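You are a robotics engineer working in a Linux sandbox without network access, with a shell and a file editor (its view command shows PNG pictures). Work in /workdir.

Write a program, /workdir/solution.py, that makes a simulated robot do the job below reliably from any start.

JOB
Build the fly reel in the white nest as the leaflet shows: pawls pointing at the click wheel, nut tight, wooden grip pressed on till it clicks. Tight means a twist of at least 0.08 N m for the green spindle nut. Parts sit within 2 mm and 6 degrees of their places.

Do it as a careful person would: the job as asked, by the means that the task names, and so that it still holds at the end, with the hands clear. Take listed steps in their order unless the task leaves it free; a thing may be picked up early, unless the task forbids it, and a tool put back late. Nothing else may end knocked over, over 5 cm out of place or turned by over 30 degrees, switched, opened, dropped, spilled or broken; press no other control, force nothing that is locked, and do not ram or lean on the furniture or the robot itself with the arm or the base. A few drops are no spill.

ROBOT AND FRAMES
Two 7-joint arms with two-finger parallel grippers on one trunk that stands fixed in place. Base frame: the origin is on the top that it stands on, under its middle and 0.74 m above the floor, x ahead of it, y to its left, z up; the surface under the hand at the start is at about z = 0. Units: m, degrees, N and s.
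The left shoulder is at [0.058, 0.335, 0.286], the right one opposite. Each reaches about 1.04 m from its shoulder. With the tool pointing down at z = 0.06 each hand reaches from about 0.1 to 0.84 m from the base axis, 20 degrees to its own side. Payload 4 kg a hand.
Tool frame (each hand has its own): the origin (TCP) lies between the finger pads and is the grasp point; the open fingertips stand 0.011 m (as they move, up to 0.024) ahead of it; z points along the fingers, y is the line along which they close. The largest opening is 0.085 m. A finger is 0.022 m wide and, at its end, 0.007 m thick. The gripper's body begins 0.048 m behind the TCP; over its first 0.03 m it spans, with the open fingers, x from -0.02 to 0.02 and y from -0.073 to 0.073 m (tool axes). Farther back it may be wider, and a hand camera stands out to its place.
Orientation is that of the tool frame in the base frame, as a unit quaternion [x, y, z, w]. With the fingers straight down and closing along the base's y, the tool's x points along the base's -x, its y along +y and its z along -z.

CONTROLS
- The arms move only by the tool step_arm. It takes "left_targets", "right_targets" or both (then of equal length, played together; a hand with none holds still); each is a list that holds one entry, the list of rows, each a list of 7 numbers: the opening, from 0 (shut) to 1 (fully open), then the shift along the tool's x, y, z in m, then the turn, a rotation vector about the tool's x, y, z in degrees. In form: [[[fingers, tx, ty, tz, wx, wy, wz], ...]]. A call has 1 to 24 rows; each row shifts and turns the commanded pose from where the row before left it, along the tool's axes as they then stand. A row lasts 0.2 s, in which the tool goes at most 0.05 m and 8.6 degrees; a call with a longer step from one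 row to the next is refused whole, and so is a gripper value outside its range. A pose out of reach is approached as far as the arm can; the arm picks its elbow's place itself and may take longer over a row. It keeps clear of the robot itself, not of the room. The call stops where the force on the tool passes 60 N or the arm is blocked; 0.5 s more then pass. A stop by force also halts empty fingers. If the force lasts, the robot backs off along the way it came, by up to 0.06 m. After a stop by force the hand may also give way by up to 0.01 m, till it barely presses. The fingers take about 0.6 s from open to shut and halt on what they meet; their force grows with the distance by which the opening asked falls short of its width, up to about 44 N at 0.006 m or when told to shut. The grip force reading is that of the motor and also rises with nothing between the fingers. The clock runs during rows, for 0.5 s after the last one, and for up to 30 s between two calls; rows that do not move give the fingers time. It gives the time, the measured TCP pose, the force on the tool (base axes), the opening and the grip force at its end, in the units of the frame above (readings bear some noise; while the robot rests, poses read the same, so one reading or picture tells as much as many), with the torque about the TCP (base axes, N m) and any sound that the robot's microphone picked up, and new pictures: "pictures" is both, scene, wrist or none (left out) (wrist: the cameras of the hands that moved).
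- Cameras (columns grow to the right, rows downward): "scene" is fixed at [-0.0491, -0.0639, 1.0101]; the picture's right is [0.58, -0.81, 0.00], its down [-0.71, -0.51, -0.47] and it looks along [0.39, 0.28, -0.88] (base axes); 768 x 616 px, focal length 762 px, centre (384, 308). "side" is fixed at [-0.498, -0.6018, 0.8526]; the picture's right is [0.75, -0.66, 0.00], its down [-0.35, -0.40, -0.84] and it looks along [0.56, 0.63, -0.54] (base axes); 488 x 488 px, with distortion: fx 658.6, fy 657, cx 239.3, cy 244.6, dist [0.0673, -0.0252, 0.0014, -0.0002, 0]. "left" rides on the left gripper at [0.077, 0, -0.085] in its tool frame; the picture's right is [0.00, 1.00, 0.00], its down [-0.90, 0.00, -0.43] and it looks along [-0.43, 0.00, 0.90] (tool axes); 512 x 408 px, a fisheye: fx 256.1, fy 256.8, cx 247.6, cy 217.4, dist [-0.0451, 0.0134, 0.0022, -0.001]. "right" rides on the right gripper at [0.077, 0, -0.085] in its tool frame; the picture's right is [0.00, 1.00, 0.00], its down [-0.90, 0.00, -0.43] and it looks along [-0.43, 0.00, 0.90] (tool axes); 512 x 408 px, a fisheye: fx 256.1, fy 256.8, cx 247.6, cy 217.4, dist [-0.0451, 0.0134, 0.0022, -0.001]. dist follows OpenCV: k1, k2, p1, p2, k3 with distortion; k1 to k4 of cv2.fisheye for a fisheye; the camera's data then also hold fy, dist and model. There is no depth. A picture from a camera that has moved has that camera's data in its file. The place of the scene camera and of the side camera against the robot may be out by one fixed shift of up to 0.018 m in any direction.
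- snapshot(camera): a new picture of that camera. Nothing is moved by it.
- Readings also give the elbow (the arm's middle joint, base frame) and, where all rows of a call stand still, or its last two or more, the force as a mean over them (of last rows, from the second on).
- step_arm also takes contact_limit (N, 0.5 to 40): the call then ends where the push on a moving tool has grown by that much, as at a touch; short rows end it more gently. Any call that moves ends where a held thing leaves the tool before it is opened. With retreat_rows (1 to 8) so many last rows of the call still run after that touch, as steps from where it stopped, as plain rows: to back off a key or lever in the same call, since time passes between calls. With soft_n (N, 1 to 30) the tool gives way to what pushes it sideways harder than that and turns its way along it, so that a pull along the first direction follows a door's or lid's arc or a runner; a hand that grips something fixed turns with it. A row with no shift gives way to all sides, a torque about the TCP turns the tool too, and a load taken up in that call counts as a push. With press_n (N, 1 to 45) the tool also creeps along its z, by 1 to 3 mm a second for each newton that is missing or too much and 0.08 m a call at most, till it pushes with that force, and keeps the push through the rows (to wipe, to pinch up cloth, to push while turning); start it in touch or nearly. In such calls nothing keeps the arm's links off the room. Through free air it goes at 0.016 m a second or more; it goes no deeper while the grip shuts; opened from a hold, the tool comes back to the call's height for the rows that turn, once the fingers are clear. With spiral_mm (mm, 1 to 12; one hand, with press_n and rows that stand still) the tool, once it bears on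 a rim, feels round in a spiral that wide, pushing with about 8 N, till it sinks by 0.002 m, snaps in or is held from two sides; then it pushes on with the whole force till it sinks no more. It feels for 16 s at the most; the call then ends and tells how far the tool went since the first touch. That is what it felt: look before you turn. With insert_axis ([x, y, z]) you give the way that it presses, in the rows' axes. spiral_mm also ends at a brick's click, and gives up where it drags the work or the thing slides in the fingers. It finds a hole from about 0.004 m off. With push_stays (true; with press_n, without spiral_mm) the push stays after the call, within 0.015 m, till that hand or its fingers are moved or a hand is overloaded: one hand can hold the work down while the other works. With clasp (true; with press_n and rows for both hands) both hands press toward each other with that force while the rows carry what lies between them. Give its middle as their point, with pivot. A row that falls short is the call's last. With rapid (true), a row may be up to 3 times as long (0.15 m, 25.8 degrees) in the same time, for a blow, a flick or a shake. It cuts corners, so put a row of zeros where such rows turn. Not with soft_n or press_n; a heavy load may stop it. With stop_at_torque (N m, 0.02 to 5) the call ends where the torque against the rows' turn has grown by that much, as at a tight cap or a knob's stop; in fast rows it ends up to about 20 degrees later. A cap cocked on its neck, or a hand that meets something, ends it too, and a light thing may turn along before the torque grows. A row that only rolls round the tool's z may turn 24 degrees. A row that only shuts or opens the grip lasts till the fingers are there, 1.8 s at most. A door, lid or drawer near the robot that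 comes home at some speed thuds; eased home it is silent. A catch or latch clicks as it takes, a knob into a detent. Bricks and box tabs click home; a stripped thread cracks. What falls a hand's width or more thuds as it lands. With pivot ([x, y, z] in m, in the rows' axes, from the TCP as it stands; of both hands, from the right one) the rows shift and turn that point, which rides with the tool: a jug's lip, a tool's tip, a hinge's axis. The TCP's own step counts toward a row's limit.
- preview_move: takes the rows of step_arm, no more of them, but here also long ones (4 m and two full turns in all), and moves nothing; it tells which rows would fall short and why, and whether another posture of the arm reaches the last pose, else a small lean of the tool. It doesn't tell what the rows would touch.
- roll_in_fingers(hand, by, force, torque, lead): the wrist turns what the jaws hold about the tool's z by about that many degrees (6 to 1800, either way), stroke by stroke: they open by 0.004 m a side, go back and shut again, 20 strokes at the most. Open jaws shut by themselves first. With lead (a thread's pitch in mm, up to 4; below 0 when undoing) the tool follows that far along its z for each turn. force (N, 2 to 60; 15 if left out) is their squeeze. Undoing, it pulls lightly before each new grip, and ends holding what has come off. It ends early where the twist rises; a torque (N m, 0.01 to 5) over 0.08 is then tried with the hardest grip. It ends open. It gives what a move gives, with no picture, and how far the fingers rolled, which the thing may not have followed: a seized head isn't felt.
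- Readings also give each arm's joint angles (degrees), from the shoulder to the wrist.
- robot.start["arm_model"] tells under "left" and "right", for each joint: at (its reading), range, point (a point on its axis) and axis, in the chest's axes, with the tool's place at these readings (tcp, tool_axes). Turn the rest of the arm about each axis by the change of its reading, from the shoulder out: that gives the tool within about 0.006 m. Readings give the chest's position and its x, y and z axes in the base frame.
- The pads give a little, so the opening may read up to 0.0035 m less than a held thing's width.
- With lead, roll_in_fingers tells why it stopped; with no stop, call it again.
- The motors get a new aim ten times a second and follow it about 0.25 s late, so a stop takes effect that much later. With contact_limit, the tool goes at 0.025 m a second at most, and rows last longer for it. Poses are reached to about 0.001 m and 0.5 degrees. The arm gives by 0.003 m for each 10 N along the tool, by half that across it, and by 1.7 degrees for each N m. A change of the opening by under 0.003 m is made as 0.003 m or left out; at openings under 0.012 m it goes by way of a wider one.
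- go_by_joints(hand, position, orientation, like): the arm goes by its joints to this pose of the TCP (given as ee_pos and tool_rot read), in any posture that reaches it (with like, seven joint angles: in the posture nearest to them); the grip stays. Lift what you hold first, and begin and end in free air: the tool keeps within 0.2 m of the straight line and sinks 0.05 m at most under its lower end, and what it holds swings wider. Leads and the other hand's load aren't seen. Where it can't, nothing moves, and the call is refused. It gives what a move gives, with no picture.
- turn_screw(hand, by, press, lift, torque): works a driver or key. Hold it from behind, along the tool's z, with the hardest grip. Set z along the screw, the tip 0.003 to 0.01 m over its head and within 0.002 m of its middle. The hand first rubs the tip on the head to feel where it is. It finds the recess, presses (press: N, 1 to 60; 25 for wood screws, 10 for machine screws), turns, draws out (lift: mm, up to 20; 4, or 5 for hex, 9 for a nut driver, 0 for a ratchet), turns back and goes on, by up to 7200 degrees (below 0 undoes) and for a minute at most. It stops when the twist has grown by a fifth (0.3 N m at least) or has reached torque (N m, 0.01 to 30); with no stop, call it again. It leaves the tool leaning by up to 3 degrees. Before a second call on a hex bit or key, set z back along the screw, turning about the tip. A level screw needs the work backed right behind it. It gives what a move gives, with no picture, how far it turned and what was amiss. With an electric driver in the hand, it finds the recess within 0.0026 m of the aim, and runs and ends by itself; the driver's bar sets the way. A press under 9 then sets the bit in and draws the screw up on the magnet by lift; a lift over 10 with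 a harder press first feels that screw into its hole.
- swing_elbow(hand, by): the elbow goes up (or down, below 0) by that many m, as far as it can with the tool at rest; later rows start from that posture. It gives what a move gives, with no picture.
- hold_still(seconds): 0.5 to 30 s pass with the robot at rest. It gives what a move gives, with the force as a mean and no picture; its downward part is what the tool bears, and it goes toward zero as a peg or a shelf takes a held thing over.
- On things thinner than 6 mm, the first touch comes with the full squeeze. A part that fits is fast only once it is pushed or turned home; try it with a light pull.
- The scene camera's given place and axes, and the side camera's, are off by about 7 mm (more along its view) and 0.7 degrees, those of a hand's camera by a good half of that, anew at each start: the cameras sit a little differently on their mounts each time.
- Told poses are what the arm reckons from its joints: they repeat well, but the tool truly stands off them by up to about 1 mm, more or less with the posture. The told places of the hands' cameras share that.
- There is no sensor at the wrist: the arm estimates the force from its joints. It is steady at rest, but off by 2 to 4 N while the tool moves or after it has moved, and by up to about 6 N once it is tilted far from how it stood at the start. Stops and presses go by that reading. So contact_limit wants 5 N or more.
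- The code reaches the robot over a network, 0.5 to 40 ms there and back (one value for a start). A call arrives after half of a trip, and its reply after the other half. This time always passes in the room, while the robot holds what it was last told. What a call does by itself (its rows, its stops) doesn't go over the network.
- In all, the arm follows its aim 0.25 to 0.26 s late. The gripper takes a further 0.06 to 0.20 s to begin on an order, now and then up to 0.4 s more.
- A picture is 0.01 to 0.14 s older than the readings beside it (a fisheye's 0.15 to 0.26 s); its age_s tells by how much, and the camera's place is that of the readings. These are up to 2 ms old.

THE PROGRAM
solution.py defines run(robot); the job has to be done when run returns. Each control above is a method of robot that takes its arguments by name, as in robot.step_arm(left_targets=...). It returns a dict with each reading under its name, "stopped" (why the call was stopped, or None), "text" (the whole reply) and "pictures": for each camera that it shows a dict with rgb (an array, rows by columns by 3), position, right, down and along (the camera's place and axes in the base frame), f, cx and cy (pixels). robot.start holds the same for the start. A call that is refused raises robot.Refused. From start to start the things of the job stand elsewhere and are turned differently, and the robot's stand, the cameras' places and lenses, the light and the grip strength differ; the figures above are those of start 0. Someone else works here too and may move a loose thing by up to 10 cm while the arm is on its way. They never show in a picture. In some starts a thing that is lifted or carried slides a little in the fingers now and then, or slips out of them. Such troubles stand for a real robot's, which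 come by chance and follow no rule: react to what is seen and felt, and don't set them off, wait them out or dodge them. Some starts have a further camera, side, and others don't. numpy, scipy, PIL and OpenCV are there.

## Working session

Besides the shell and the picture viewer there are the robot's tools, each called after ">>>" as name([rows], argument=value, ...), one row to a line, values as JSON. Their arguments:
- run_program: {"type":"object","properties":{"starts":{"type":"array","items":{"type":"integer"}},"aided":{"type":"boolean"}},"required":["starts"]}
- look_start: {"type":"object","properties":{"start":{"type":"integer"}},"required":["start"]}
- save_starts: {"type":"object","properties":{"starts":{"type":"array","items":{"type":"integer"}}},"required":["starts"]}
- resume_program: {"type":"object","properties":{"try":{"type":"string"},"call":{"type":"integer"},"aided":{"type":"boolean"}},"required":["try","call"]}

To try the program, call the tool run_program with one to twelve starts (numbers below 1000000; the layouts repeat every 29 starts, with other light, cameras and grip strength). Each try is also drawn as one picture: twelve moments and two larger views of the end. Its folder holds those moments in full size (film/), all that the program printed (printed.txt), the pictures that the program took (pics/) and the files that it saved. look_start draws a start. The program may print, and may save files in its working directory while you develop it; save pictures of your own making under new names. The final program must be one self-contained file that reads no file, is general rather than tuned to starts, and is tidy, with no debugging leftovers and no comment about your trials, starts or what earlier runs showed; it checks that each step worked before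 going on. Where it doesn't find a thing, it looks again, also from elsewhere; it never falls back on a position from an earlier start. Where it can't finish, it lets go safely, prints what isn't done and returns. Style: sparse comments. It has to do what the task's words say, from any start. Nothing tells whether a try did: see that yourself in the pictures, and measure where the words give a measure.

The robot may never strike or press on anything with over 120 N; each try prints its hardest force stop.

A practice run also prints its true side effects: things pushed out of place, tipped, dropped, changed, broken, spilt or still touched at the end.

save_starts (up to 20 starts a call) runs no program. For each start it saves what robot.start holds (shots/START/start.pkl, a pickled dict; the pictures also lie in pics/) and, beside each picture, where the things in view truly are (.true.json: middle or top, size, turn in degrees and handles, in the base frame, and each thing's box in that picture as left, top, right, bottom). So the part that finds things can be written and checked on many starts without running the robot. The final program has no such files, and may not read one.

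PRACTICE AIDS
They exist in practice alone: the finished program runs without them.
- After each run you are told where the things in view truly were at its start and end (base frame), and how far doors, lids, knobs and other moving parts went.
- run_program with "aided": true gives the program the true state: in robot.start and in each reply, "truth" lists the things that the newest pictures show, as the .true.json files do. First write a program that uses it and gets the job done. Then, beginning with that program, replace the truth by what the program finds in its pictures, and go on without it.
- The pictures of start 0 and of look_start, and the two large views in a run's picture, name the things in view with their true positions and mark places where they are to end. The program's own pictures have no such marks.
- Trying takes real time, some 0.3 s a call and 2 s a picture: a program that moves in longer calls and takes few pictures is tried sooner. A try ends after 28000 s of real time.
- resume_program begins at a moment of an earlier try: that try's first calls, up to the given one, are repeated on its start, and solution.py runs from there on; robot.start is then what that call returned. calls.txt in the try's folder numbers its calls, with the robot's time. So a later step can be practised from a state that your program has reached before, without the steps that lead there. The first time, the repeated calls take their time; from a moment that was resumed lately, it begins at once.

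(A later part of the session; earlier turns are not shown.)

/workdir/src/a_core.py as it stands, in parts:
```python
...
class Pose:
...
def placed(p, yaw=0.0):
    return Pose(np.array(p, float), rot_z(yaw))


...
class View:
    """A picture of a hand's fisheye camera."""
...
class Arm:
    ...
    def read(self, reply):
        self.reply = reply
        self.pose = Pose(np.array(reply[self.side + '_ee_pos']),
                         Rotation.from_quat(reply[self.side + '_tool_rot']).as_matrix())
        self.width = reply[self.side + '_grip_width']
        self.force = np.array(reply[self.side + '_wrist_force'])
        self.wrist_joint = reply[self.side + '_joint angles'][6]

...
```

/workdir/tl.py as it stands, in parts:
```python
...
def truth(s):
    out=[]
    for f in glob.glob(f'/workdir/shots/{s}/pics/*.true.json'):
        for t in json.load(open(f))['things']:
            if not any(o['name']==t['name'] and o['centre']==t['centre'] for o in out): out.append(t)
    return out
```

>>> run_program(starts=[25,4])

```text
start 25: the program ran to its end; ended at 91 s after 43 calls; force stops 0; side effects: none; picture: runs/007_start25/film.png
truly, at the start (base frame, m): fly reel frame middle [0.279, 0.595, 0.031], turned -95.0 degrees; bronze click wheel middle [0.135, 0.272, 0.004], turned 71.0 degrees; red pawl middle [0.111, 0.139, 0.004], turned 175.0 degrees; pawl spring middle [0.248, 0.055, 0.004], turned 159.0 degrees; small spool bearing middle [0.274, 0.423, 0.004], turned 156.0 degrees; red pawl middle [0.127, 0.101, 0.004], turned -142.0 degrees; pawl spring middle [0.015, 0.192, 0.004], turned -38.0 degrees; small spool bearing middle [0.378, 0.425, 0.004], turned 176.0 degrees; brass bearing spacer middle [0.167, 0.545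, 0.007], turned -148.0 degrees; fly reel spool middle [0.365, 0.143, 0.02], turned -77.0 degrees; green spindle nut middle [0.188, 0.263, 0.007], turned 177.0 degrees; wooden grip middle [0.191, 0.459, 0.007], turned -66.0 degrees; knurled rotor nut middle [0.306, -0.007, 0.007], turned -90.0 degrees; winged drag nut middle [0.356, -0.058, 0.01], turned -90.0 degrees; bearing retainer middle [0.286, -0.067, 0.005], turned -90.0 degrees; fly reel leaflet middle [0.542, 0.336, 0.133], turned -90.0 degrees
truly, at the end (base frame, m): fly reel frame middle [0.279, 0.595, 0.031], turned -95.0 degrees; bronze click wheel middle [0.135, 0.272, 0.004], turned 71.0 degrees; red pawl middle [0.111, 0.139, 0.004], turned 175.0 degrees; pawl spring middle [0.248, 0.055, 0.004], turned 159.0 degrees; small spool bearing middle [0.274, 0.423, 0.004], turned 156.0 degrees; red pawl middle [0.127, 0.101, 0.004], turned -142.0 degrees; pawl spring middle [0.015, 0.192, 0.004], turned -38.0 degrees; small spool bearing middle [0.378, 0.425, 0.004], turned 176.0 degrees; brass bearing spacer middle [0.167, 0.545, 0.007], turned -148.0 degrees; fly reel spool middle [0.365, 0.143, 0.02], turned -77.0 degrees; green spindle nut middle [0.188, 0.263, 0.007], turned 177.0 degrees; wooden grip middle [0.191, 0.459, 0.007], turned -66.0 degrees; fly reel leaflet middle [0.542, 0.336, 0.133], turned -90.0 degrees; care kit case middle [0.228, 0.853, 0.012], turned -90.0 degrees; purple disc box middle [0.042, 0.72, 0.022], turned -90.0 degrees; bearing tube middle [0.042, 0.776, 0.029], turned -90.0 degrees
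[0.2687 0.3379 0.    ] 179.41237158376003
right fix [ 0.2094 -1.5829  2.3539] [-0.3928  0.186  -0.158 ] nest [0.2708 0.3378 0.    ] -0.2080840829837598 [0.2295761416475841, 2.909292457961426] 5 [193.835  186.     179.0469] [np.float32(0.03964647), np.float32(0.28497744)]
overview right [0.34   0.1375 0.22  ] True
overview right [0.25   0.1381 0.22  ] True
left fix [ 1.4427  4.0489 -4.4833] [ 0.3977  0.3481 -0.4651] nest [0.2709 0.3376 0.    ] -0.16069164517011816 [0.17030128571531122, 2.7169531562876728] 5 [206.0859 205.125  196.6143] [np.float32(0.27209884), np.float32(0.039208066)]
overview left [0.3    0.3379 0.22  ] True
overview left [0.3409 0.3374 0.22  ] True
overview left [0.3414 0.5374 0.22  ] True
overview left [0.3    0.5379 0.22  ] True

start 4: the program ran to its end; ended at 108 s after 45 calls; force stops 0; side effects: none; picture: runs/007_start4/film.png
truly, at the start (base frame, m): fly reel frame middle [0.395, 0.183, 0.031], turned 80.0 degrees; bronze click wheel middle [0.217, 0.014, 0.004], turned -87.0 degrees; red pawl middle [0.182, -0.021, 0.004], turned -22.0 degrees; pawl spring middle [0.196, 0.062, 0.004], turned -87.0 degrees; small spool bearing middle [0.178, 0.12, 0.004], turned 54.0 degrees; red pawl middle [0.071, 0.036, 0.004], turned -65.0 degrees; pawl spring middle [0.207, -0.084, 0.004], turned 21.0 degrees; small spool bearing middle [0.329, 0.299, 0.004], turned 53.0 degrees; brass bearing spacer middle [0.227, 0.235, 0.007], turned 46.0 degrees; fly reel spool middle [0.346, -0.113, 0.02], turned -139.0 degrees; green spindle nut middle [0.232, 0.154, 0.007], turned 69.0 degrees; wooden grip middle [0.146, 0.016, 0.007], turned -154.0 degrees; fly reel leaflet middle [0.594, 0.027, 0.133], turned -97.0 degrees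; knurled rotor nut middle [0.321, -0.288, 0.007], turned -97.0 degrees; winged drag nut middle [0.365, -0.343, 0.01], turned -97.0 degrees; rusty bearing middle [0.252, -0.279, 0.006], turned -97.0 degrees
truly, at the end (base frame, m): fly reel frame middle [0.395, 0.183, 0.031], turned 80.0 degrees; bronze click wheel middle [0.217, 0.014, 0.004], turned -87.0 degrees; red pawl middle [0.182, -0.021, 0.004], turned -22.0 degrees; pawl spring middle [0.196, 0.062, 0.004], turned -87.0 degrees; small spool bearing middle [0.178, 0.12, 0.004], turned 54.0 degrees; red pawl middle [0.071, 0.036, 0.004], turned -65.0 degrees; pawl spring middle [0.207, -0.084, 0.004], turned 21.0 degrees; small spool bearing middle [0.329, 0.299, 0.004], turned 53.0 degrees; brass bearing spacer middle [0.227, 0.235, 0.007], turned 46.0 degrees; fly reel spool middle [0.346, -0.113, 0.02], turned -139.0 degrees; green spindle nut middle [0.232, 0.154, 0.007], turned 69.0 degrees; wooden grip middle [0.146, 0.016, 0.007], turned -154.0 degrees; purple disc box middle [0.14, 0.464, 0.022], turned -97.0 degrees; surf reel spool middle [0.276, -0.584, 0.025], turned -97.0 degrees; care kit case middle [0.339, 0.576, 0.012], turned -97.0 degrees; bearing tube middle [0.146, 0.52, 0.029], turned -97.0 degrees
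[0.3277 0.0686 0.    ] -96.57219153575086
right fix [-3.1194 -1.1858 -5.9883] [ 0.0006 -0.404   0.0177] nest [0.3246 0.0592 0.    ] -6.732099779432531 [3.0600230280158423, 0.18764353710708406] 5 [218.     202.2988 182.0967] [np.float32(0.27743822), np.float32(0.050055098)]
overview right [ 0.3707 -0.1476  0.22  ] True
overview right [ 0.25   -0.1277  0.22  ] True
overview right [0.25   0.0709 0.22  ] True
overview right [0.3941 0.051  0.22  ] True
left fix [-0.1814  1.4004 -3.073 ] [-0.128   0.4604 -0.241 ] nest [0.3245 0.0592 0.    ] -6.598469801575618 [0.1693043445174266, 3.0808893605343086] 5 [225.7344 220.3789 201.8848] [np.float32(0.26665682), np.float32(0.04614364)]
overview left [0.417  0.2499 0.22  ] True
overview left [0.3    0.2694 0.22  ] True
```

```bash
cd /workdir; tail -n 30 runs/00[78]*/printed.txt
```

```text
==> runs/007_start25/printed.txt <==
[0.2687 0.3379 0.    ] 179.41237158376003
right fix [ 0.2094 -1.5829  2.3539] [-0.3928  0.186  -0.158 ] nest [0.2708 0.3378 0.    ] -0.2080840829837598 [0.2295761416475841, 2.909292457961426] 5 [193.835  186.     179.0469] [np.float32(0.03964647), np.float32(0.28497744)]
overview right [0.34   0.1375 0.22  ] True
overview right [0.25   0.1381 0.22  ] True
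left fix [ 1.4427  4.0489 -4.4833] [ 0.3977  0.3481 -0.4651] nest [0.2709 0.3376 0.    ] -0.16069164517011816 [0.17030128571531122, 2.7169531562876728] 5 [206.0859 205.125  196.6143] [np.float32(0.27209884), np.float32(0.039208066)]
overview left [0.3    0.3379 0.22  ] True
overview left [0.3409 0.3374 0.22  ] True
overview left [0.3414 0.5374 0.22  ] True
overview left [0.3    0.5379 0.22  ] True

==> runs/007_start4/printed.txt <==
[0.3277 0.0686 0.    ] -96.57219153575086
right fix [-3.1194 -1.1858 -5.9883] [ 0.0006 -0.404   0.0177] nest [0.3246 0.0592 0.    ] -6.732099779432531 [3.0600230280158423, 0.18764353710708406] 5 [218.     202.2988 182.0967] [np.float32(0.27743822), np.float32(0.050055098)]
overview right [ 0.3707 -0.1476  0.22  ] True
overview right [ 0.25   -0.1277  0.22  ] True
overview right [0.25   0.0709 0.22  ] True
overview right [0.3941 0.051  0.22  ] True
left fix [-0.1814  1.4004 -3.073 ] [-0.128   0.4604 -0.241 ] nest [0.3245 0.0592 0.    ] -6.598469801575618 [0.1693043445174266, 3.0808893605343086] 5 [225.7344 220.3789 201.8848] [np.float32(0.26665682), np.float32(0.04614364)]
overview left [0.417  0.2499 0.22  ] True
overview left [0.3    0.2694 0.22  ] True
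```

```bash
cd /workdir && ls -la . src v runs | head -120 && cat src/a_core.py
```

```text
.:
total 80
drwxr-xr-x  8 agent agent  4096 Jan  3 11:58 .
drwxr-xr-x 22 root  root   4096 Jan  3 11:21 ..
-rw-r--r--  1 agent agent  1951 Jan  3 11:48 cal1.py
-rw-r--r--  1 agent agent  2763 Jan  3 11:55 camlib.py
-rw-r--r--  1 agent agent  2127 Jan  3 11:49 devlib.py
-rw-r--r--  1 agent agent  1641 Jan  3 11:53 exp.py
-rw-r--r--  1 agent agent   539 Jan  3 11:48 geo1.py
drwxr-xr-x  2 agent agent  4096 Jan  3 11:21 pics
drwxr-xr-x  8 agent agent  4096 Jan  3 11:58 runs
drwxr-xr-x 31 agent agent  4096 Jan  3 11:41 shots
-rw-r--r--  1 agent agent 18765 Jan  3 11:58 solution.py
drwxr-xr-x  2 agent agent  4096 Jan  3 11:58 src
drwxr-xr-x  3 agent agent  4096 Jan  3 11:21 start0
-rw-r--r--  1 agent agent   749 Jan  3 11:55 t.py
-rw-r--r--  1 agent agent   270 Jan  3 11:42 tl.py
drwxr-xr-x  2 agent agent  4096 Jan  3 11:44 v

runs:
total 32
drwxr-xr-x 8 agent agent 4096 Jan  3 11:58 .
drwxr-xr-x 8 agent agent 4096 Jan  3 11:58 ..
drwxr-xr-x 4 agent agent 4096 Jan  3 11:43 003_start13
drwxr-xr-x 4 agent agent 4096 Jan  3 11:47 004_start13
drwxr-xr-x 4 agent agent 4096 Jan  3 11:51 005_start13
drwxr-xr-x 4 agent agent 4096 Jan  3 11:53 006_start13
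drwxr-xr-x 4 agent agent 4096 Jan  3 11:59 007_start25
drwxr-xr-x 4 agent agent 4096 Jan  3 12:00 007_start4

src:
total 36
drwxr-xr-x 2 agent agent  4096 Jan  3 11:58 .
drwxr-xr-x 8 agent agent  4096 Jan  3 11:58 ..
-rw-r--r-- 1 agent agent 12909 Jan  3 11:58 a_core.py
-rw-r--r-- 1 agent agent  5270 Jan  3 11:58 c_cell.py
-rw-r--r-- 1 agent agent   586 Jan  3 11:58 dev_survey.py

v:
total 23876
drwxr-xr-x 2 agent agent    4096 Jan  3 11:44 .
drwxr-xr-x 8 agent agent    4096 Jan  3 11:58 ..
-rw-r--r-- 1 agent agent 1287421 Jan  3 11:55 a.png
-rw-r--r-- 1 agent agent 2965066 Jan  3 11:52 b.png
-rw-r--r-- 1 agent agent 4276493 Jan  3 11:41 m0.png
-rw-r--r-- 1 agent agent 4030103 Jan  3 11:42 m12.png
-rw-r--r-- 1 agent agent 4281668 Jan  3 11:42 m18.png
-rw-r--r-- 1 agent agent 3582349 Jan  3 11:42 m24.png
-rw-r--r-- 1 agent agent 4002405 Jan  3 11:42 m6.png
"""Builds the fly reel in the white nest, in the leaflet's order."""
import itertools
import math
from dataclasses import dataclass

import cv2
import numpy as np
from scipy.optimize import least_squares, minimize
from scipy.spatial.transform import Rotation

MM = 0.001
UP = np.array([0.0, 0.0, 1.0])

# Nest axes: x towards the frame's foot, y to the left. Sizes in m.
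SCREWS = np.array([[60, 58, 6.4], [60, -58, 6.4], [-60, -58, 6.4], [-60, 58, 6.4]]) * MM
PEGS = np.array([[51.6, 10.6], [51.6, -10.6], [-16.6, 52.8], [-16.6, -52.8], [-57, 0]]) * MM
PLATE_TOP = 5 * MM
SEAT = np.array([-2.4 * MM, 0, PLATE_TOP])
TRAVEL_Z = 0.105


class Trouble(Exception):
    """A step that cannot be finished."""


def wrap(deg):
    return (deg + 180.0) % 360.0 - 180.0


def heading(v):
    return math.degrees(math.atan2(v[1], v[0]))


def toward(deg):
    return np.array([math.cos(math.radians(deg)), math.sin(math.radians(deg)), 0.0])


def rot_z(deg):
    c, s, _ = toward(deg)
    return np.array([[c, -s, 0], [s, c, 0], [0, 0, 1.0]])


def rot_y(deg):
    c, s, _ = toward(deg)
    return np.array([[c, 0, s], [0, 1.0, 0], [-s, 0, c]])


def flat(v):
    return float(np.hypot(v[0], v[1]))


def at_height(p, z):
    return np.array([p[0], p[1], z])


@dataclass
class Pose:
    p: np.ndarray
    R: np.ndarray

    def __matmul__(self, other):
        if isinstance(other, Pose):
            return Pose(self.p + self.R @ other.p, self.R @ other.R)
        return np.asarray(other, float) @ self.R.T + self.p

    def inv(self):
        return Pose(-self.R.T @ self.p, self.R.T)

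    def shifted(self, d):
        return Pose(self.p + d, self.R)

    @property
    def yaw(self):
        return heading(self.R[:, 0])


def placed(p, yaw=0.0):
    return Pose(np.array(p, float), rot_z(yaw))


def hand_pose(p, az, lean=0.0):
    """Fingers down, the camera on the side az; a lean above 0 lowers the camera."""
    return Pose(np.array(p, float), rot_z(az) @ rot_y(lean) @ np.diag([1.0, -1.0, -1.0]))


def hand_angles(pose):
    az = heading(pose.R[:, 1]) + 90.0
    return az, math.degrees(math.atan2(-pose.R[2, 0], -pose.R[2, 2]))


def nudged(pose, six):
    return pose @ Pose(np.asarray(six[:3]), Rotation.from_rotvec(six[3:]).as_matrix())


def tip_reach(width):
    """How far the fingertips stand ahead of the TCP."""
    return float(np.interp(width, [0, 0.017, 0.03, 0.051, 0.085], [0.0242, 0.0242, 0.0235, 0.0209, 0.0113]))


class View:
    """A picture of a hand's fisheye camera."""

    def __init__(self, picture, fix, gains):
        axes = np.array([picture['right'], picture['down'], picture['along']], float).T
        self.told = Pose(np.array(picture['position'], float), Rotation.from_matrix(axes).as_matrix())
        self.pose = nudged(self.told, fix)
        self.rgb = picture['rgb'].astype(np.float32) * np.float32(gains)
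        self.f = np.array([picture['f'], picture.get('fy', picture['f'])])
        self.c = np.array([picture['cx'], picture['cy']])
        self.k = np.r_[np.asarray(picture['dist'], float)[3::-1], 1.0]

    def project(self, points, pose=None):
        pose = pose or self.pose
        q = (np.asarray(points, float) - pose.p) @ pose.R
        r = np.hypot(q[..., 0], q[..., 1]) + 1e-12
        t = np.arctan2(r, q[..., 2])
        return q[..., :2] * (t * np.polyval(self.k, t * t) / r)[..., None] * self.f + self.c

    def sees(self, points, edge=6):
        uv = self.project(points)
        h, w = self.rgb.shape[:2]
        inside = (uv[..., 0] > edge) & (uv[..., 0] < w - edge) & (uv[..., 1] > edge) & (uv[..., 1] < h - edge)
        return inside & (np.linalg.norm((uv - self.c) / self.f, axis=-1) < 0.97)

    def sample(self, points, image=None):
        uv = self.project(points).astype(np.float32)
        image = self.rgb if image is None else image
        grid = uv.reshape(-1, uv.shape[-2], 2)
        out = cv2.remap(image, grid[..., 0], grid[..., 1], cv2.INTER_LINEAR, borderMode=cv2.BORDER_REPLICATE)
        return out.reshape(uv.shape[:-1] + image.shape[2:])


def plan_grid(centre, half, step):
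    g = np.arange(-round(half / step), round(half / step) + 1) * step
    x, y = np.meshgrid(g, g)
    return np.stack([x, y, np.zeros_like(x)], -1) + centre


def disc(radius):
    return cv2.getStructuringElement(cv2.MORPH_ELLIPSE, (2 * radius + 1, 2 * radius + 1))


class Arm:
    def __init__(self, robot, side):
        self.robot, self.side = robot, side
        self.sign = 1.0 if side == 'left' else -1.0
        self.shoulder = np.array(robot.start['chest position']) + robot.start['arm_model'][side]['point'][1]
        self.fix = np.zeros(6)
        self.gains = np.ones(3)
        self.mounts = []
        self.opening = 0.085
        self.parked = False
        self.read(robot.start)
        self.aim = self.pose

    def read(self, reply):
        self.reply = reply
        self.pose = Pose(np.array(reply[self.side + '_ee_pos']),
                         Rotation.from_quat(reply[self.side + '_tool_rot']).as_matrix())
        self.width = reply[self.side + '_grip_width']
        self.force = np.array(reply[self.side + '_wrist_force'])
        self.wrist_joint = reply[self.side + '_joint angles'][6]

    def reaches(self, pose):
        return 0.243 < np.linalg.norm(pose @ [0, 0, -0.31] - self.shoulder) < 0.722

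    def twist(self, pose):
        """The camera's side against the arm's direction; the wrist cannot go round through 180."""
        return wrap(hand_angles(pose)[0] - heading(pose.p - self.shoulder))

    def rows(self, poses, step=0.045, turn=8.0, start=None):
        rows, last = [], start or self.aim
        for goal in poses:
            (az0, lean0), (az1, lean1) = hand_angles(last), hand_angles(goal)
            swing = wrap(az1 - az0)
            n = max(1, math.ceil(max(np.linalg.norm(goal.p - last.p) / step, math.hypot(swing, lean1 - lean0) / turn)))
            first = last
            for k in np.arange(1, n + 1) / n:
                pose = goal if k == 1 else hand_pose(first.p + k * (goal.p - first.p), az0 + k * swing,
                                                     lean0 + k * (lean1 - lean0))
                d = last.inv() @ pose
                rows.append([min(1.0, self.opening / 0.085), *d.p, *Rotation.from_matrix(d.R).as_rotvec(degrees=True)])
                last = pose
        return [[float(v) for v in row] for row in rows]

    def can_follow(self, poses):
        rows = self.rows(poses, step=0.15, turn=45.0)
        if len(rows) > 24:
            rows = self.rows(poses, step=0.5, turn=90.0)
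        return 'short' not in self.robot.preview_move(**{self.side + '_targets': [rows]})['text']

    def move(self, *poses, step=0.045, rest=0, look=False, **options):
        """Goes through the poses; tells whether the hand got there."""
        rows = self.rows(poses, step) + [[min(1.0, self.opening / 0.085)] + [0.0] * 6] * max(rest, 2 * look)
        goal = poses[-1] if poses else self.aim
        self.parked = False
        for i in range(0, len(rows), 24):
            if look and i + 24 >= len(rows):
                options['pictures'] = 'wrist'
            self.read(self.robot.step_arm(**{self.side + '_targets': [rows[i:i + 24]]}, **options))
            if self.reply['stopped']:
                break
        miss = goal.inv() @ self.pose
        there = not self.reply['stopped'] and np.linalg.norm(miss.p) < 0.006 and np.trace(miss.R) > 2.997
        self.aim = goal if there else self.pose
        return there

    def view(self):
        picture = (self.reply.get('pictures') or {}).get(self.side)
        if picture is None or self.reply['stopped']:
            self.move(rest=1)
            picture = self.robot.snapshot(camera=self.side)['pictures'][self.side]
        view = View(picture, self.fix, self.gains)
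        mount = view.told.inv() @ self.pose
        self.mounts.append(np.r_[mount.p, Rotation.from_matrix(mount.R).as_rotvec()])
        view.hand = nudged(view.told, np.median(self.mounts, axis=0))
        view.width = self.width
        return view

    def look(self, *poses):
        self.move(*poses, look=True)
        return self.view()

    def jaws(self, opening, look=False):
        self.opening = opening
        self.move(rest=6, look=look)

    def turning(self, start, goal, fresh):
        """Poses that turn the hand on the spot to the goal's orientation, the way the wrist can go."""
        now = self.twist(start)
        if fresh:
            guess = -self.sign * self.wrist_joint / 0.8
            now = guess + wrap(now - guess)
        (az0, lean0), (az1, lean1) = hand_angles(start), hand_angles(goal)
        drift = wrap(heading(goal.p - self.shoulder) - heading(start.p - self.shoulder))
        swing = self.twist(goal) + drift - now
        if abs(now + wrap(swing) - drift) < 190:
            swing = min(swing, wrap(swing), key=abs)
        n = max(1, math.ceil(abs(swing) / 90))
        return [hand_pose(start.p, az0 + swing * k / n, lean0 + (lean1 - lean0) * k / n) for k in range(1, n + 1)]


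def screw_spots(view, points):
    """Where the picture shows the nest's dark screw heads near these points."""
    grey = view.rgb.mean(2)
    dark = (grey < 0.55 * cv2.morphologyEx(grey, cv2.MORPH_CLOSE, disc(11))).astype(np.uint8)
    _, labels, stats, centres = cv2.connectedComponentsWithStats(dark)
    rows, columns = np.indices(grey.shape)
    found = {}
    for j, point in enumerate(points):
        scale = view.f[0] / np.linalg.norm(point - view.pose.p)
        if not view.sees(point, 12):
            continue
        off = np.linalg.norm(centres - view.project(point), axis=1)
        area = stats[:, 4] / (math.pi * (0.004 * scale) ** 2)
        off[(area < 0.3) | (area > 1.7)] = 1e9
        if off.min() > 0.02 * scale:
            continue
        core = (labels == off.argmin()).astype(np.uint8)
        patch = cv2.dilate(core, disc(2))
        around = grey[cv2.dilate(patch, disc(1)) > patch]
        if around.min() > 0.65 * np.median(around):
            light, low = 0.9 * np.median(around), 1.2 * np.percentile(grey[core > 0], 30)
            weight = np.clip((light - grey) / (light - low), 0, 1) * patch
            found[j] = np.array([(weight * columns).sum(), (weight * rows).sum()]) / weight.sum()
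    return found


def find_nest(view):
    grid = plan_grid(at_height(view.pose.p, SCREWS[0, 2]), 0.42, 0.0015)
    grey = view.sample(grid).mean(2) * view.sees(grid)
    light = cv2.morphologyEx(grey, cv2.MORPH_CLOSE, disc(6))
    dark = (grey < 0.62 * light) & (light > 0.7 * np.percentile(grey, 95))
    _, _, stats, centres = cv2.connectedComponentsWithStats(dark.astype(np.uint8))
    spots = [grid[0, 0] + np.r_[c * 0.0015, 0] for c, s in zip(centres, stats) if 8 < s[4] < 70 and max(s[2:4]) < 14]
    if len(spots) < 3:
        return None
    spots = np.array(spots)
    inner = plan_grid(UP * PLATE_TOP, 0.045, 0.005)
    best = (0, None)
    for a, b in itertools.permutations(spots, 2):
        if abs(flat(a - b) - 0.118) > 0.009:
            continue
        yaw = heading(a - b) - 90
        nest = placed(at_height((a + b) / 2 - 0.06 * toward(yaw), 0), yaw)
        hits = (np.linalg.norm((nest @ SCREWS)[:, None] - spots, axis=2).min(1) < 0.008).sum()
        face = view.sample(nest @ inner).mean(2)
        if hits < 3 or np.percentile(face, 20) < 0.8 * np.median(face):
            continue
        score = hits + np.median(face) / 100
        if score > best[0]:
            best = (score, nest)
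    return best[1]


def peg_shade(views, nest):
    """How much darker the plate is where this pose of the nest has its pegs."""
    feet = np.c_[PEGS, np.full(len(PEGS), PLATE_TOP + 2 * MM)][:, None] + plan_grid(0, 0.002, 0.001).reshape(-1, 3)
    shade = []
    for view in views:
        grey = view.rgb.mean(2)
        ratio = grey / (cv2.morphologyEx(grey, cv2.MORPH_CLOSE, disc(14)) + 1)
        shade.append(1 - view.sample(nest @ feet, ratio).mean(1))
    return np.median(shade, axis=0).mean()


def fit_mount(views, nest):
    """The camera's true seat on the hand and the nest's pose, from the screws in several pictures."""
    def misses(x, seen):
        screws = placed(at_height(x[6:8], 0), x[8]) @ SCREWS
        out = [v.project(screws[j], nudged(v.told, x[:6])) - uv for v, spots in seen for j, uv in spots.items()]
        return np.r_[np.ravel(out), x[:3] * 40, x[3:6] * 20]

    x = np.r_[np.zeros(6), nest.p[:2], nest.yaw]
    for _ in range(2):
        for view in views:
            view.pose = nudged(view.told, x[:6])
        seen = [(v, screw_spots(v, placed(at_height(x[6:8], 0), x[8]) @ SCREWS)) for v in views]
        if sum(len(spots) >= 3 for _, spots in seen) < 3:
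            return None
        fit = least_squares(misses, x, args=(seen,), loss='soft_l1', f_scale=0.5, x_scale=[MM] * 8 + [0.1])
        x = fit.x
    return x[:6], placed(at_height(x[6:8], 0), x[8]), float(np.percentile(np.abs(fit.fun), 80))
```

```bash
cd /workdir && cat src/c_cell.py src/dev_survey.py tl.py camlib.py
```

```text
class Cell:
    """Both arms and what is known of the table."""

    def __init__(self, robot):
        self.robot = robot
        self.arms = [Arm(robot, 'right'), Arm(robot, 'left')]
        self.posts = [arm.shoulder for arm in self.arms] + [np.array([0.015, 0, 0])]
        self.nest = None

    def open_spot(self, arm, p):
        """The nearest place where the hand can turn right round."""
        spots = plan_grid(at_height(p, 0), 0.3, 0.01).reshape(-1, 3)
        reach = np.linalg.norm((spots - arm.shoulder)[:, :2], axis=1)
        good = (reach > 0.27) & (reach < 0.68) & (spots[:, 0] > 0.15)
        for post in self.posts:
            good &= np.linalg.norm((spots - post)[:, :2], axis=1) > 0.2
        if self.nest and p[2] < 0.3:
            good &= (self.nest.inv() @ spots)[:, 0] < 0.1
        cost = np.linalg.norm((spots - p)[:, :2], axis=1) + ~good
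        return at_height(spots[cost.argmin()], p[2])

    def route(self, arm, goal, height=TRAVEL_Z, start=None):
        """Up, out into the open, round, and over to the goal."""
        fresh = start is None
        start = start or arm.aim
        top = max(height, goal.p[2])
        way = [Pose(at_height(start.p, max(top, start.p[2])), start.R)]
        spot = at_height(self.open_spot(arm, way[0].p), way[0].p[2])
        way.append(Pose(spot, start.R))
        turns = arm.turning(way[-1], goal, fresh)
        if len(turns) == 1 and np.trace(start.R.T @ goal.R) > 2.9 and flat(goal.p - start.p) < 0.1:
            way.pop()
        else:
            way += turns
            entry = self.open_spot(arm, at_height(goal.p, top))
            middle = self.open_spot(arm, (spot + entry) / 2)
            way += [Pose(p, goal.R) for p in (middle, entry)]
        way += [Pose(at_height(goal.p, top), goal.R), goal]
        return [b for a, b in zip([start] + way, way)
                if b is goal or np.linalg.norm(a.p - b.p) > 0.002 or np.trace(a.R.T @ b.R) < 2.9999]

    def park(self, arm):
        if not arm.parked:
            outward = 62 * arm.sign
            goal = hand_pose(at_height(arm.shoulder + 0.38 * toward(outward), 0.36), outward + 90 * arm.sign)
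            for _ in range(2):
                if arm.move(*self.route(arm, goal)):
                    break
            arm.parked = True

    def use(self, arm):
        for other in self.arms:
            if other is not arm:
                self.park(other)
        if arm.parked:
            spot = np.array([0.33, 0.2 * arm.sign, 0.33])
            arm.move(*self.route(arm, hand_pose(spot, heading(spot - arm.shoulder) + 90 * arm.sign)))

    def look_from(self, arm, goal, height=TRAVEL_Z):
        if not arm.reaches(goal):
            return None
        way = self.route(arm, goal, height)
        return arm.look(*way) if arm.can_follow(way) else None

    def seek_nest(self):
        for arm, y in itertools.product(self.arms, (0.12, -0.05, 0.25)):
            self.use(arm)
            view = self.look_from(arm, hand_pose([0.33, y, 0.3], 180))
            self.nest = view and find_nest(view)
            if self.nest:
                return
        raise Trouble('the white nest was not found')

    def calibrate(self, arm):
        self.use(arm)
        spot = self.open_spot(arm, at_height(self.nest.p, 0.1))
        ahead = heading(spot - arm.shoulder)
        views = []
        for extra in (0.0, 0.05):
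            for twist, z, lean in ((140, 0.1, 0), (70, 0.16, 0), (0, 0.1, 0), (-70, 0.1, -20), (-140, 0.1, 0)):
                view = self.look_from(arm, hand_pose(at_height(spot, z + extra), ahead - arm.sign * twist, lean), z)
                views += [view] if view else []
            fits = [fit_mount(views, placed(self.nest.p, self.nest.yaw + k)) for k in (0, 90)]
            fits = [fit for fit in fits if fit]
            if fits and min(fit[2] for fit in fits) < 0.7:
                break
        else:
            raise Trouble(f'the {arm.side} camera could not be set on the nest')
        arm.fix, nest, _ = min(fits, key=lambda fit: fit[2])
        for view in views:
            view.pose = nudged(view.told, arm.fix)
        arm.nest = max((placed(nest.p, wrap(nest.yaw + k)) for k in (0, 180)), key=lambda n: peg_shade(views, n))
        face = arm.nest @ plan_grid(UP * PLATE_TOP, 0.04, 0.004)
        white = np.median([np.median(view.sample(face), axis=(0, 1)) for view in views], axis=0)
        arm.gains = np.array([200.0, 200.0, 190.0]) / white
        self.nest = arm.nest
        print(arm.side, 'fix', arm.fix[:3] * 1000, np.degrees(arm.fix[3:]), 'nest', arm.nest.p, arm.nest.yaw, [f[2] for f in fits], len(views), white, [peg_shade(views, placed(nest.p, nest.yaw + k)) for k in (0, 180)])

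    def overviews(self, arm):
        self.use(arm)
        for v, u in ((-0.2, 0.07), (-0.2, -0.1), (0.0, -0.1), (0.0, 0.07), (0.2, 0.07), (0.2, -0.1)):
            p = self.nest @ [u, v, 0.22]
            p[0] = max(p[0], 0.25)
            if (p[1] > 0.24) == (arm.side == 'left'):
                if arm.side == 'left':
                    p[0] = max(p[0], 0.3)
                view = self.look_from(arm, hand_pose(p, 180, 0 if u > 0 else -20), 0.22)
                print('overview', arm.side, p, view is not None)
                if view:
                    yield view

import pickle
np.set_printoptions(precision=4, suppress=True, linewidth=200)
def run(robot):
    cell = Cell(robot)
    cell.seek_nest()
    print(cell.nest.p, cell.nest.yaw)
    out = []
    for arm in cell.arms:
        cell.calibrate(arm)
        for v in cell.overviews(arm):
            d = dict(v.__dict__); d['rgb'] = np.round(v.rgb / arm.gains).astype(np.uint8); d['gains'] = arm.gains
            for k in ('told', 'pose', 'hand'): d[k] = (d[k].p, d[k].R)
            out.append(d)
    pickle.dump(dict(views=out, nest=(cell.nest.p, cell.nest.yaw)), open('survey.pkl', 'wb'))
import json,glob
def truth(s):
    out=[]
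    for f in glob.glob(f'/workdir/shots/{s}/pics/*.true.json'):
        for t in json.load(open(f))['things']:
            if not any(o['name']==t['name'] and o['centre']==t['centre'] for o in out): out.append(t)
    return out
import numpy as np, cv2, pickle
from scipy.spatial.transform import Rotation as Rot
from scipy.optimize import least_squares
np.set_printoptions(precision=3,suppress=True,linewidth=200)
class Cam:
    def __init__(s,pic,corr=None):
        s.rgb=pic['rgb']; s.p=np.array(pic['position'],float)
        M=np.array([pic['right'],pic['down'],pic['along']],float).T
        U,_,V=np.linalg.svd(M); s.R=U@V
        s.f=np.array([pic['f'],pic.get('fy',pic['f'])]); s.c=np.array([pic['cx'],pic['cy']]); s.k=np.array(pic['dist'])
        if corr is not None:
            s.p=s.p+s.R@corr[:3]; s.R=s.R@Rot.from_rotvec(corr[3:6]).as_matrix()
            if len(corr)>6: s.c=s.c+corr[6:8]; s.f=s.f*(1+corr[8])
    def proj(s,P):
        q=(np.asarray(P,float)-s.p)@s.R
        r=np.hypot(q[...,0],q[...,1])+1e-12; t=np.arctan2(r,q[...,2]); t2=t*t
        d=t*(1+t2*(s.k[0]+t2*(s.k[1]+t2*(s.k[2]+t2*s.k[3]))))
        return q[...,:2]*(d/r)[...,None]*s.f+s.c
    def ray(s,uv):
        m=(np.asarray(uv,float)-s.c)/s.f; d=np.linalg.norm(m,axis=-1)+1e-12; t=d.copy()
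        for _ in range(8):
            t2=t*t; t=d/(1+t2*(s.k[0]+t2*(s.k[1]+t2*(s.k[2]+t2*s.k[3]))))
        q=np.concatenate([m*(np.sin(t)/d)[...,None],np.cos(t)[...,None]],-1)
        return q@s.R.T
    def hit(s,uv,z):
        r=s.ray(uv); return s.p+r*((z-s.p[2])/r[...,2])[...,None]
    def plan(s,c,z,half,res):
        n=int(round(half/res)); g=np.arange(-n,n+1)*res
        X,Y=np.meshgrid(c[0]+g,c[1]-g)
        uv=s.proj(np.stack([X,Y,np.full_like(X,z)],-1)).astype(np.float32)
        return cv2.remap(s.rgb,uv[...,0],uv[...,1],cv2.INTER_CUBIC)
def planr(cam,c,yaw,z,half,res,off=(0,0)):
    n=int(round(half/res)); g=np.arange(-n,n+1)*res
    X,Y=np.meshgrid(g+off[0],-g+off[1]); a=np.radians(yaw)
    P=np.stack([c[0]+X*np.cos(a)-Y*np.sin(a),c[1]+X*np.sin(a)+Y*np.cos(a),np.full_like(X,z)],-1)
    uv=cam.proj(P).astype(np.float32)
    return cv2.remap(cam.rgb,uv[...,0],uv[...,1],cv2.INTER_CUBIC)
def elev(cam,c,half,res,zc):
    d=np.array(c)-cam.p[:2]; d/=np.linalg.norm(d); t=np.array([d[1],-d[0]])
    n=int(round(half/res)); g=np.arange(-n,n+1)*res
    X,Z=np.meshgrid(g,zc-g)
    uv=cam.proj(np.stack([c[0]+X*t[0],c[1]+X*t[1],Z],-1)).astype(np.float32)
    return cv2.remap(cam.rgb,uv[...,0],uv[...,1],cv2.INTER_CUBIC)
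def grid(im,res,lab,step=0.005):
    im=im[...,::-1].astype(np.uint8).copy(); n=im.shape[0]//2; st=step/res; m=int(n/st)
    for k in range(-m,m+1):
        for j in range(-m,m+1): cv2.circle(im,(int(round(n+k*st)),int(round(n+j*st))),1+(k==0 and j==0),(0,0,255),-1)
    cv2.putText(im,lab,(5,20),0,0.7,(255,0,255),2); return im
def tile(ims,k):
    ims=list(ims); ims+=[ims[0]*0]*(-len(ims)%k)
    return np.vstack([np.hstack(ims[i:i+k]) for i in range(0,len(ims),k)])
```

View /workdir/start0/pics/000_scene.png

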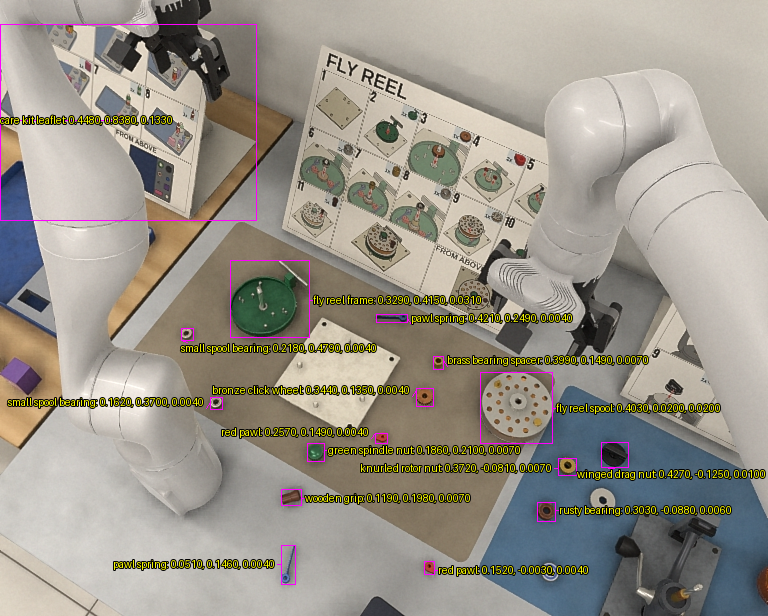

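```bash
cd /workdir && cat runs/007_start25/printed.txt; cat runs/007_start25/calls.txt | cut -c1-150; ls runs/007_start25 runs/007_start25/pics; python3 -c "
from tl import *
for t in truth(0): print(t)
"
```

```text
[0.2687 0.3379 0.    ] 179.41237158376003
right fix [ 0.2094 -1.5829  2.3539] [-0.3928  0.186  -0.158 ] nest [0.2708 0.3378 0.    ] -0.2080840829837598 [0.2295761416475841, 2.909292457961426] 5 [193.835  186.     179.0469] [np.float32(0.03964647), np.float32(0.28497744)]
overview right [0.34   0.1375 0.22  ] True
overview right [0.25   0.1381 0.22  ] True
left fix [ 1.4427  4.0489 -4.4833] [ 0.3977  0.3481 -0.4651] nest [0.2709 0.3376 0.    ] -0.16069164517011816 [0.17030128571531122, 2.7169531562876728] 5 [206.0859 205.125  196.6143] [np.float32(0.27209884), np.float32(0.039208066)]
overview left [0.3    0.3379 0.22  ] True
overview left [0.3409 0.3374 0.22  ] True
overview left [0.3414 0.5374 0.22  ] True
overview left [0.3    0.5379 0.22  ] True
1 3.5 s step_arm
2 3.6 s preview_move
3 5.7 s step_arm
4 5.8 s preview_move
5 9.5 s step_arm
6 9.5 s preview_move
7 12.8 s step_arm
8 12.9 s preview_move
9 16.2 s step_arm
10 16.2 s preview_move
11 19.3 s step_arm
12 19.4 s preview_move
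13 22.5 s step_arm
14 23.2 s preview_move
15 28.5 s step_arm
16 33.2 s step_arm
17 33.2 s preview_move
18 35.8 s step_arm
19 41.1 s step_arm
20 46.6 s step_arm
21 51.3 s step_arm
22 52.2 s step_arm
23 57.7 s step_arm
24 58.4 s step_arm
25 58.4 s preview_move
26 63.7 s step_arm
27 67.0 s step_arm
28 67.1 s preview_move
29 70.4 s step_arm
30 70.4 s preview_move
31 73.7 s step_arm
32 73.8 s preview_move
33 76.9 s step_arm
34 76.9 s preview_move
35 80.0 s step_arm
36 80.7 s preview_move
37 84.2 s step_arm
38 84.2 s preview_move
39 86.6 s step_arm
40 86.6 s preview_move
41 88.9 s step_arm
42 88.9 s preview_move
43 91.1 s step_arm
runs/007_start25:
calls.txt
film
film.png
pics
printed.txt
solution.py
survey.pkl

runs/007_start25/pics:
000_left.json
000_left.png
000_right.json
000_right.png
000_scene.json
000_scene.png
000_side.json
000_side.png
003_right.json
003_right.png
006_right.json
006_right.png
008_right.json
008_right.png
011_right.json
011_right.png
013_right.json
013_right.png
016_right.json
016_right.png
020_right.json
020_right.png
022_right.json
022_right.png
037_left.json
037_left.png
039_left.json
039_left.png
042_left.json
042_left.png
044_left.json
044_left.png
047_left.json
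047_left.png
049_left.json
049_left.png
052_left.json
052_left.png
054_left.json
054_left.png
056_left.json
056_left.png
{'name': 'fly reel frame', 'centre': [0.329, 0.415, 0.031], 'size': [0.1, 0.116, 0.061], 'yaw': -99.0, 'tilt': 0, 'foot_top_z': [0.0, 0.061], 'box': [197, 230, 248, 266]}
{'name': 'bronze click wheel', 'centre': [0.344, 0.135, 0.004], 'size': [0.022, 0.022, 0.007], 'yaw': 94.0, 'tilt': 0, 'foot_top_z': [0.0, 0.007], 'box': [306, 299, 317, 309]}
{'name': 'red pawl', 'centre': [0.257, 0.149, 0.004], 'size': [0.016, 0.012, 0.008], 'yaw': -44.0, 'tilt': 0, 'foot_top_z': [0.0, 0.008], 'box': [273, 314, 281, 321]}
{'name': 'pawl spring', 'centre': [0.421, 0.249, 0.004], 'size': [0.011, 0.048, 0.008], 'yaw': 34.0, 'tilt': 0, 'foot_top_z': [0.0, 0.008], 'box': [289, 264, 309, 271]}
{'name': 'small spool bearing', 'centre': [0.218, 0.479, 0.004], 'size': [0.016, 0.016, 0.008], 'yaw': 149.0, 'tilt': 0, 'foot_top_z': [0.0, 0.008], 'box': [165, 254, 170, 261]}
{'name': 'red pawl', 'centre': [0.152, -0.003, 0.004], 'size': [0.016, 0.012, 0.008], 'yaw': 71.0, 'tilt': 0, 'foot_top_z': [0.0, 0.008], 'box': [290, 378, 298, 387]}
{'name': 'pawl spring', 'centre': [0.051, 0.146, 0.004], 'size': [0.011, 0.048, 0.008], 'yaw': -67.0, 'tilt': 0, 'foot_top_z': [0.0, 0.008], 'box': [191, 355, 206, 374]}
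{'name': 'small spool bearing', 'centre': [0.162, 0.37, 0.004], 'size': [0.016, 0.016, 0.008], 'yaw': -4.0, 'tilt': 0, 'foot_top_z': [0.0, 0.008], 'box': [171, 285, 179, 291]}
{'name': 'brass bearing spacer', 'centre': [0.399, 0.149, 0.007], 'size': [0.014, 0.014, 0.014], 'yaw': -148.0, 'tilt': 0, 'foot_top_z': [0.0, 0.014], 'box': [321, 285, 328, 294]}
{'name': 'fly reel spool', 'centre': [0.403, 0.02, 0.02], 'size': [0.098, 0.098, 0.04], 'yaw': 77.0, 'tilt': 0, 'foot_top_z': [0.0, 0.04], 'box': [349, 294, 399, 335]}
{'name': 'green spindle nut', 'centre': [0.186, 0.21, 0.007], 'size': [0.022, 0.022, 0.015], 'yaw': -108.0, 'tilt': 0, 'foot_top_z': [0.0, 0.015], 'box': [226, 312, 237, 322]}
{'name': 'wooden grip', 'centre': [0.119, 0.198, 0.007], 'size': [0.015, 0.015, 0.025], 'yaw': 143.0, 'tilt': 86, 'foot_top_z': [-0.001, 0.016]}
{'name': 'care kit leaflet', 'centre': [0.448, 0.838, 0.133], 'size': [0.42, 0.193, 0.265], 'yaw': -84.0, 'tilt': 0, 'foot_top_z': [0.0, 0.265], 'box': [86, 82, 234, 214]}
{'name': 'knurled rotor nut', 'centre': [0.372, -0.081, 0.007], 'size': [0.021, 0.021, 0.013], 'yaw': -84.0, 'tilt': 0, 'foot_top_z': [0.0, 0.013], 'box': [398, 343, 411, 354]}
{'name': 'rusty bearing', 'centre': [0.303, -0.088, 0.006], 'size': [0.022, 0.022, 0.011], 'yaw': -84.0, 'tilt': 0, 'foot_top_z': [0.0, 0.011], 'box': [379, 361, 391, 375]}
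{'name': 'winged drag nut', 'centre': [0.427, -0.125, 0.01], 'size': [0.034, 0.034, 0.019], 'yaw': -84.0, 'tilt': 0, 'foot_top_z': [0.0, 0.019], 'box': [432, 339, 451, 354]}
```

```bash
cd /workdir && cat > dv.py <<'EOF'
import sys, pickle, glob, os
sys.path.insert(0,'/workdir')
import numpy as np, cv2
np.set_printoptions(precision=4, suppress=True, linewidth=200)
from tl import truth
import types
S=types.ModuleType('S'); sys.modules['S']=S
for f in sorted(glob.glob('/workdir/src/[a-c]_*.py')):
    exec(compile(open(f).read(),f,'exec'),S.__dict__)
def mkview(d):
    v=S.View.__new__(S.View); v.__dict__.update(d)
    v.rgb=d['rgb'].astype(np.float32)*np.float32(d['gains'])
    for k in ('told','pose','hand'): setattr(v,k,S.Pose(*d[k]))
    return v
def survey(s):
    f=sorted(glob.glob(f'/workdir/runs/*_start{s}/survey.pkl'))[-1]
    d=pickle.load(open(f,'rb'))
    return [mkview(v) for v in d['views']], S.placed(*d['nest'])
def save(name,rgb):
    cv2.imwrite('/workdir/v/'+name+'.png',np.clip(rgb,0,255).astype(np.uint8)[...,::-1])
def tile(ims,k):
    ims=list(ims); ims+=[ims[0]*0]*(-len(ims)%k)
    return np.vstack([np.hstack(ims[i:i+k]) for i in range(0,len(ims),k)])
EOF
cat > t.py <<'EOF'
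from dv import *
views,nest=survey(25)
save('a',tile([v.rgb for v in views],3))
EOF
python3 t.py
```

```text
(no output)
```

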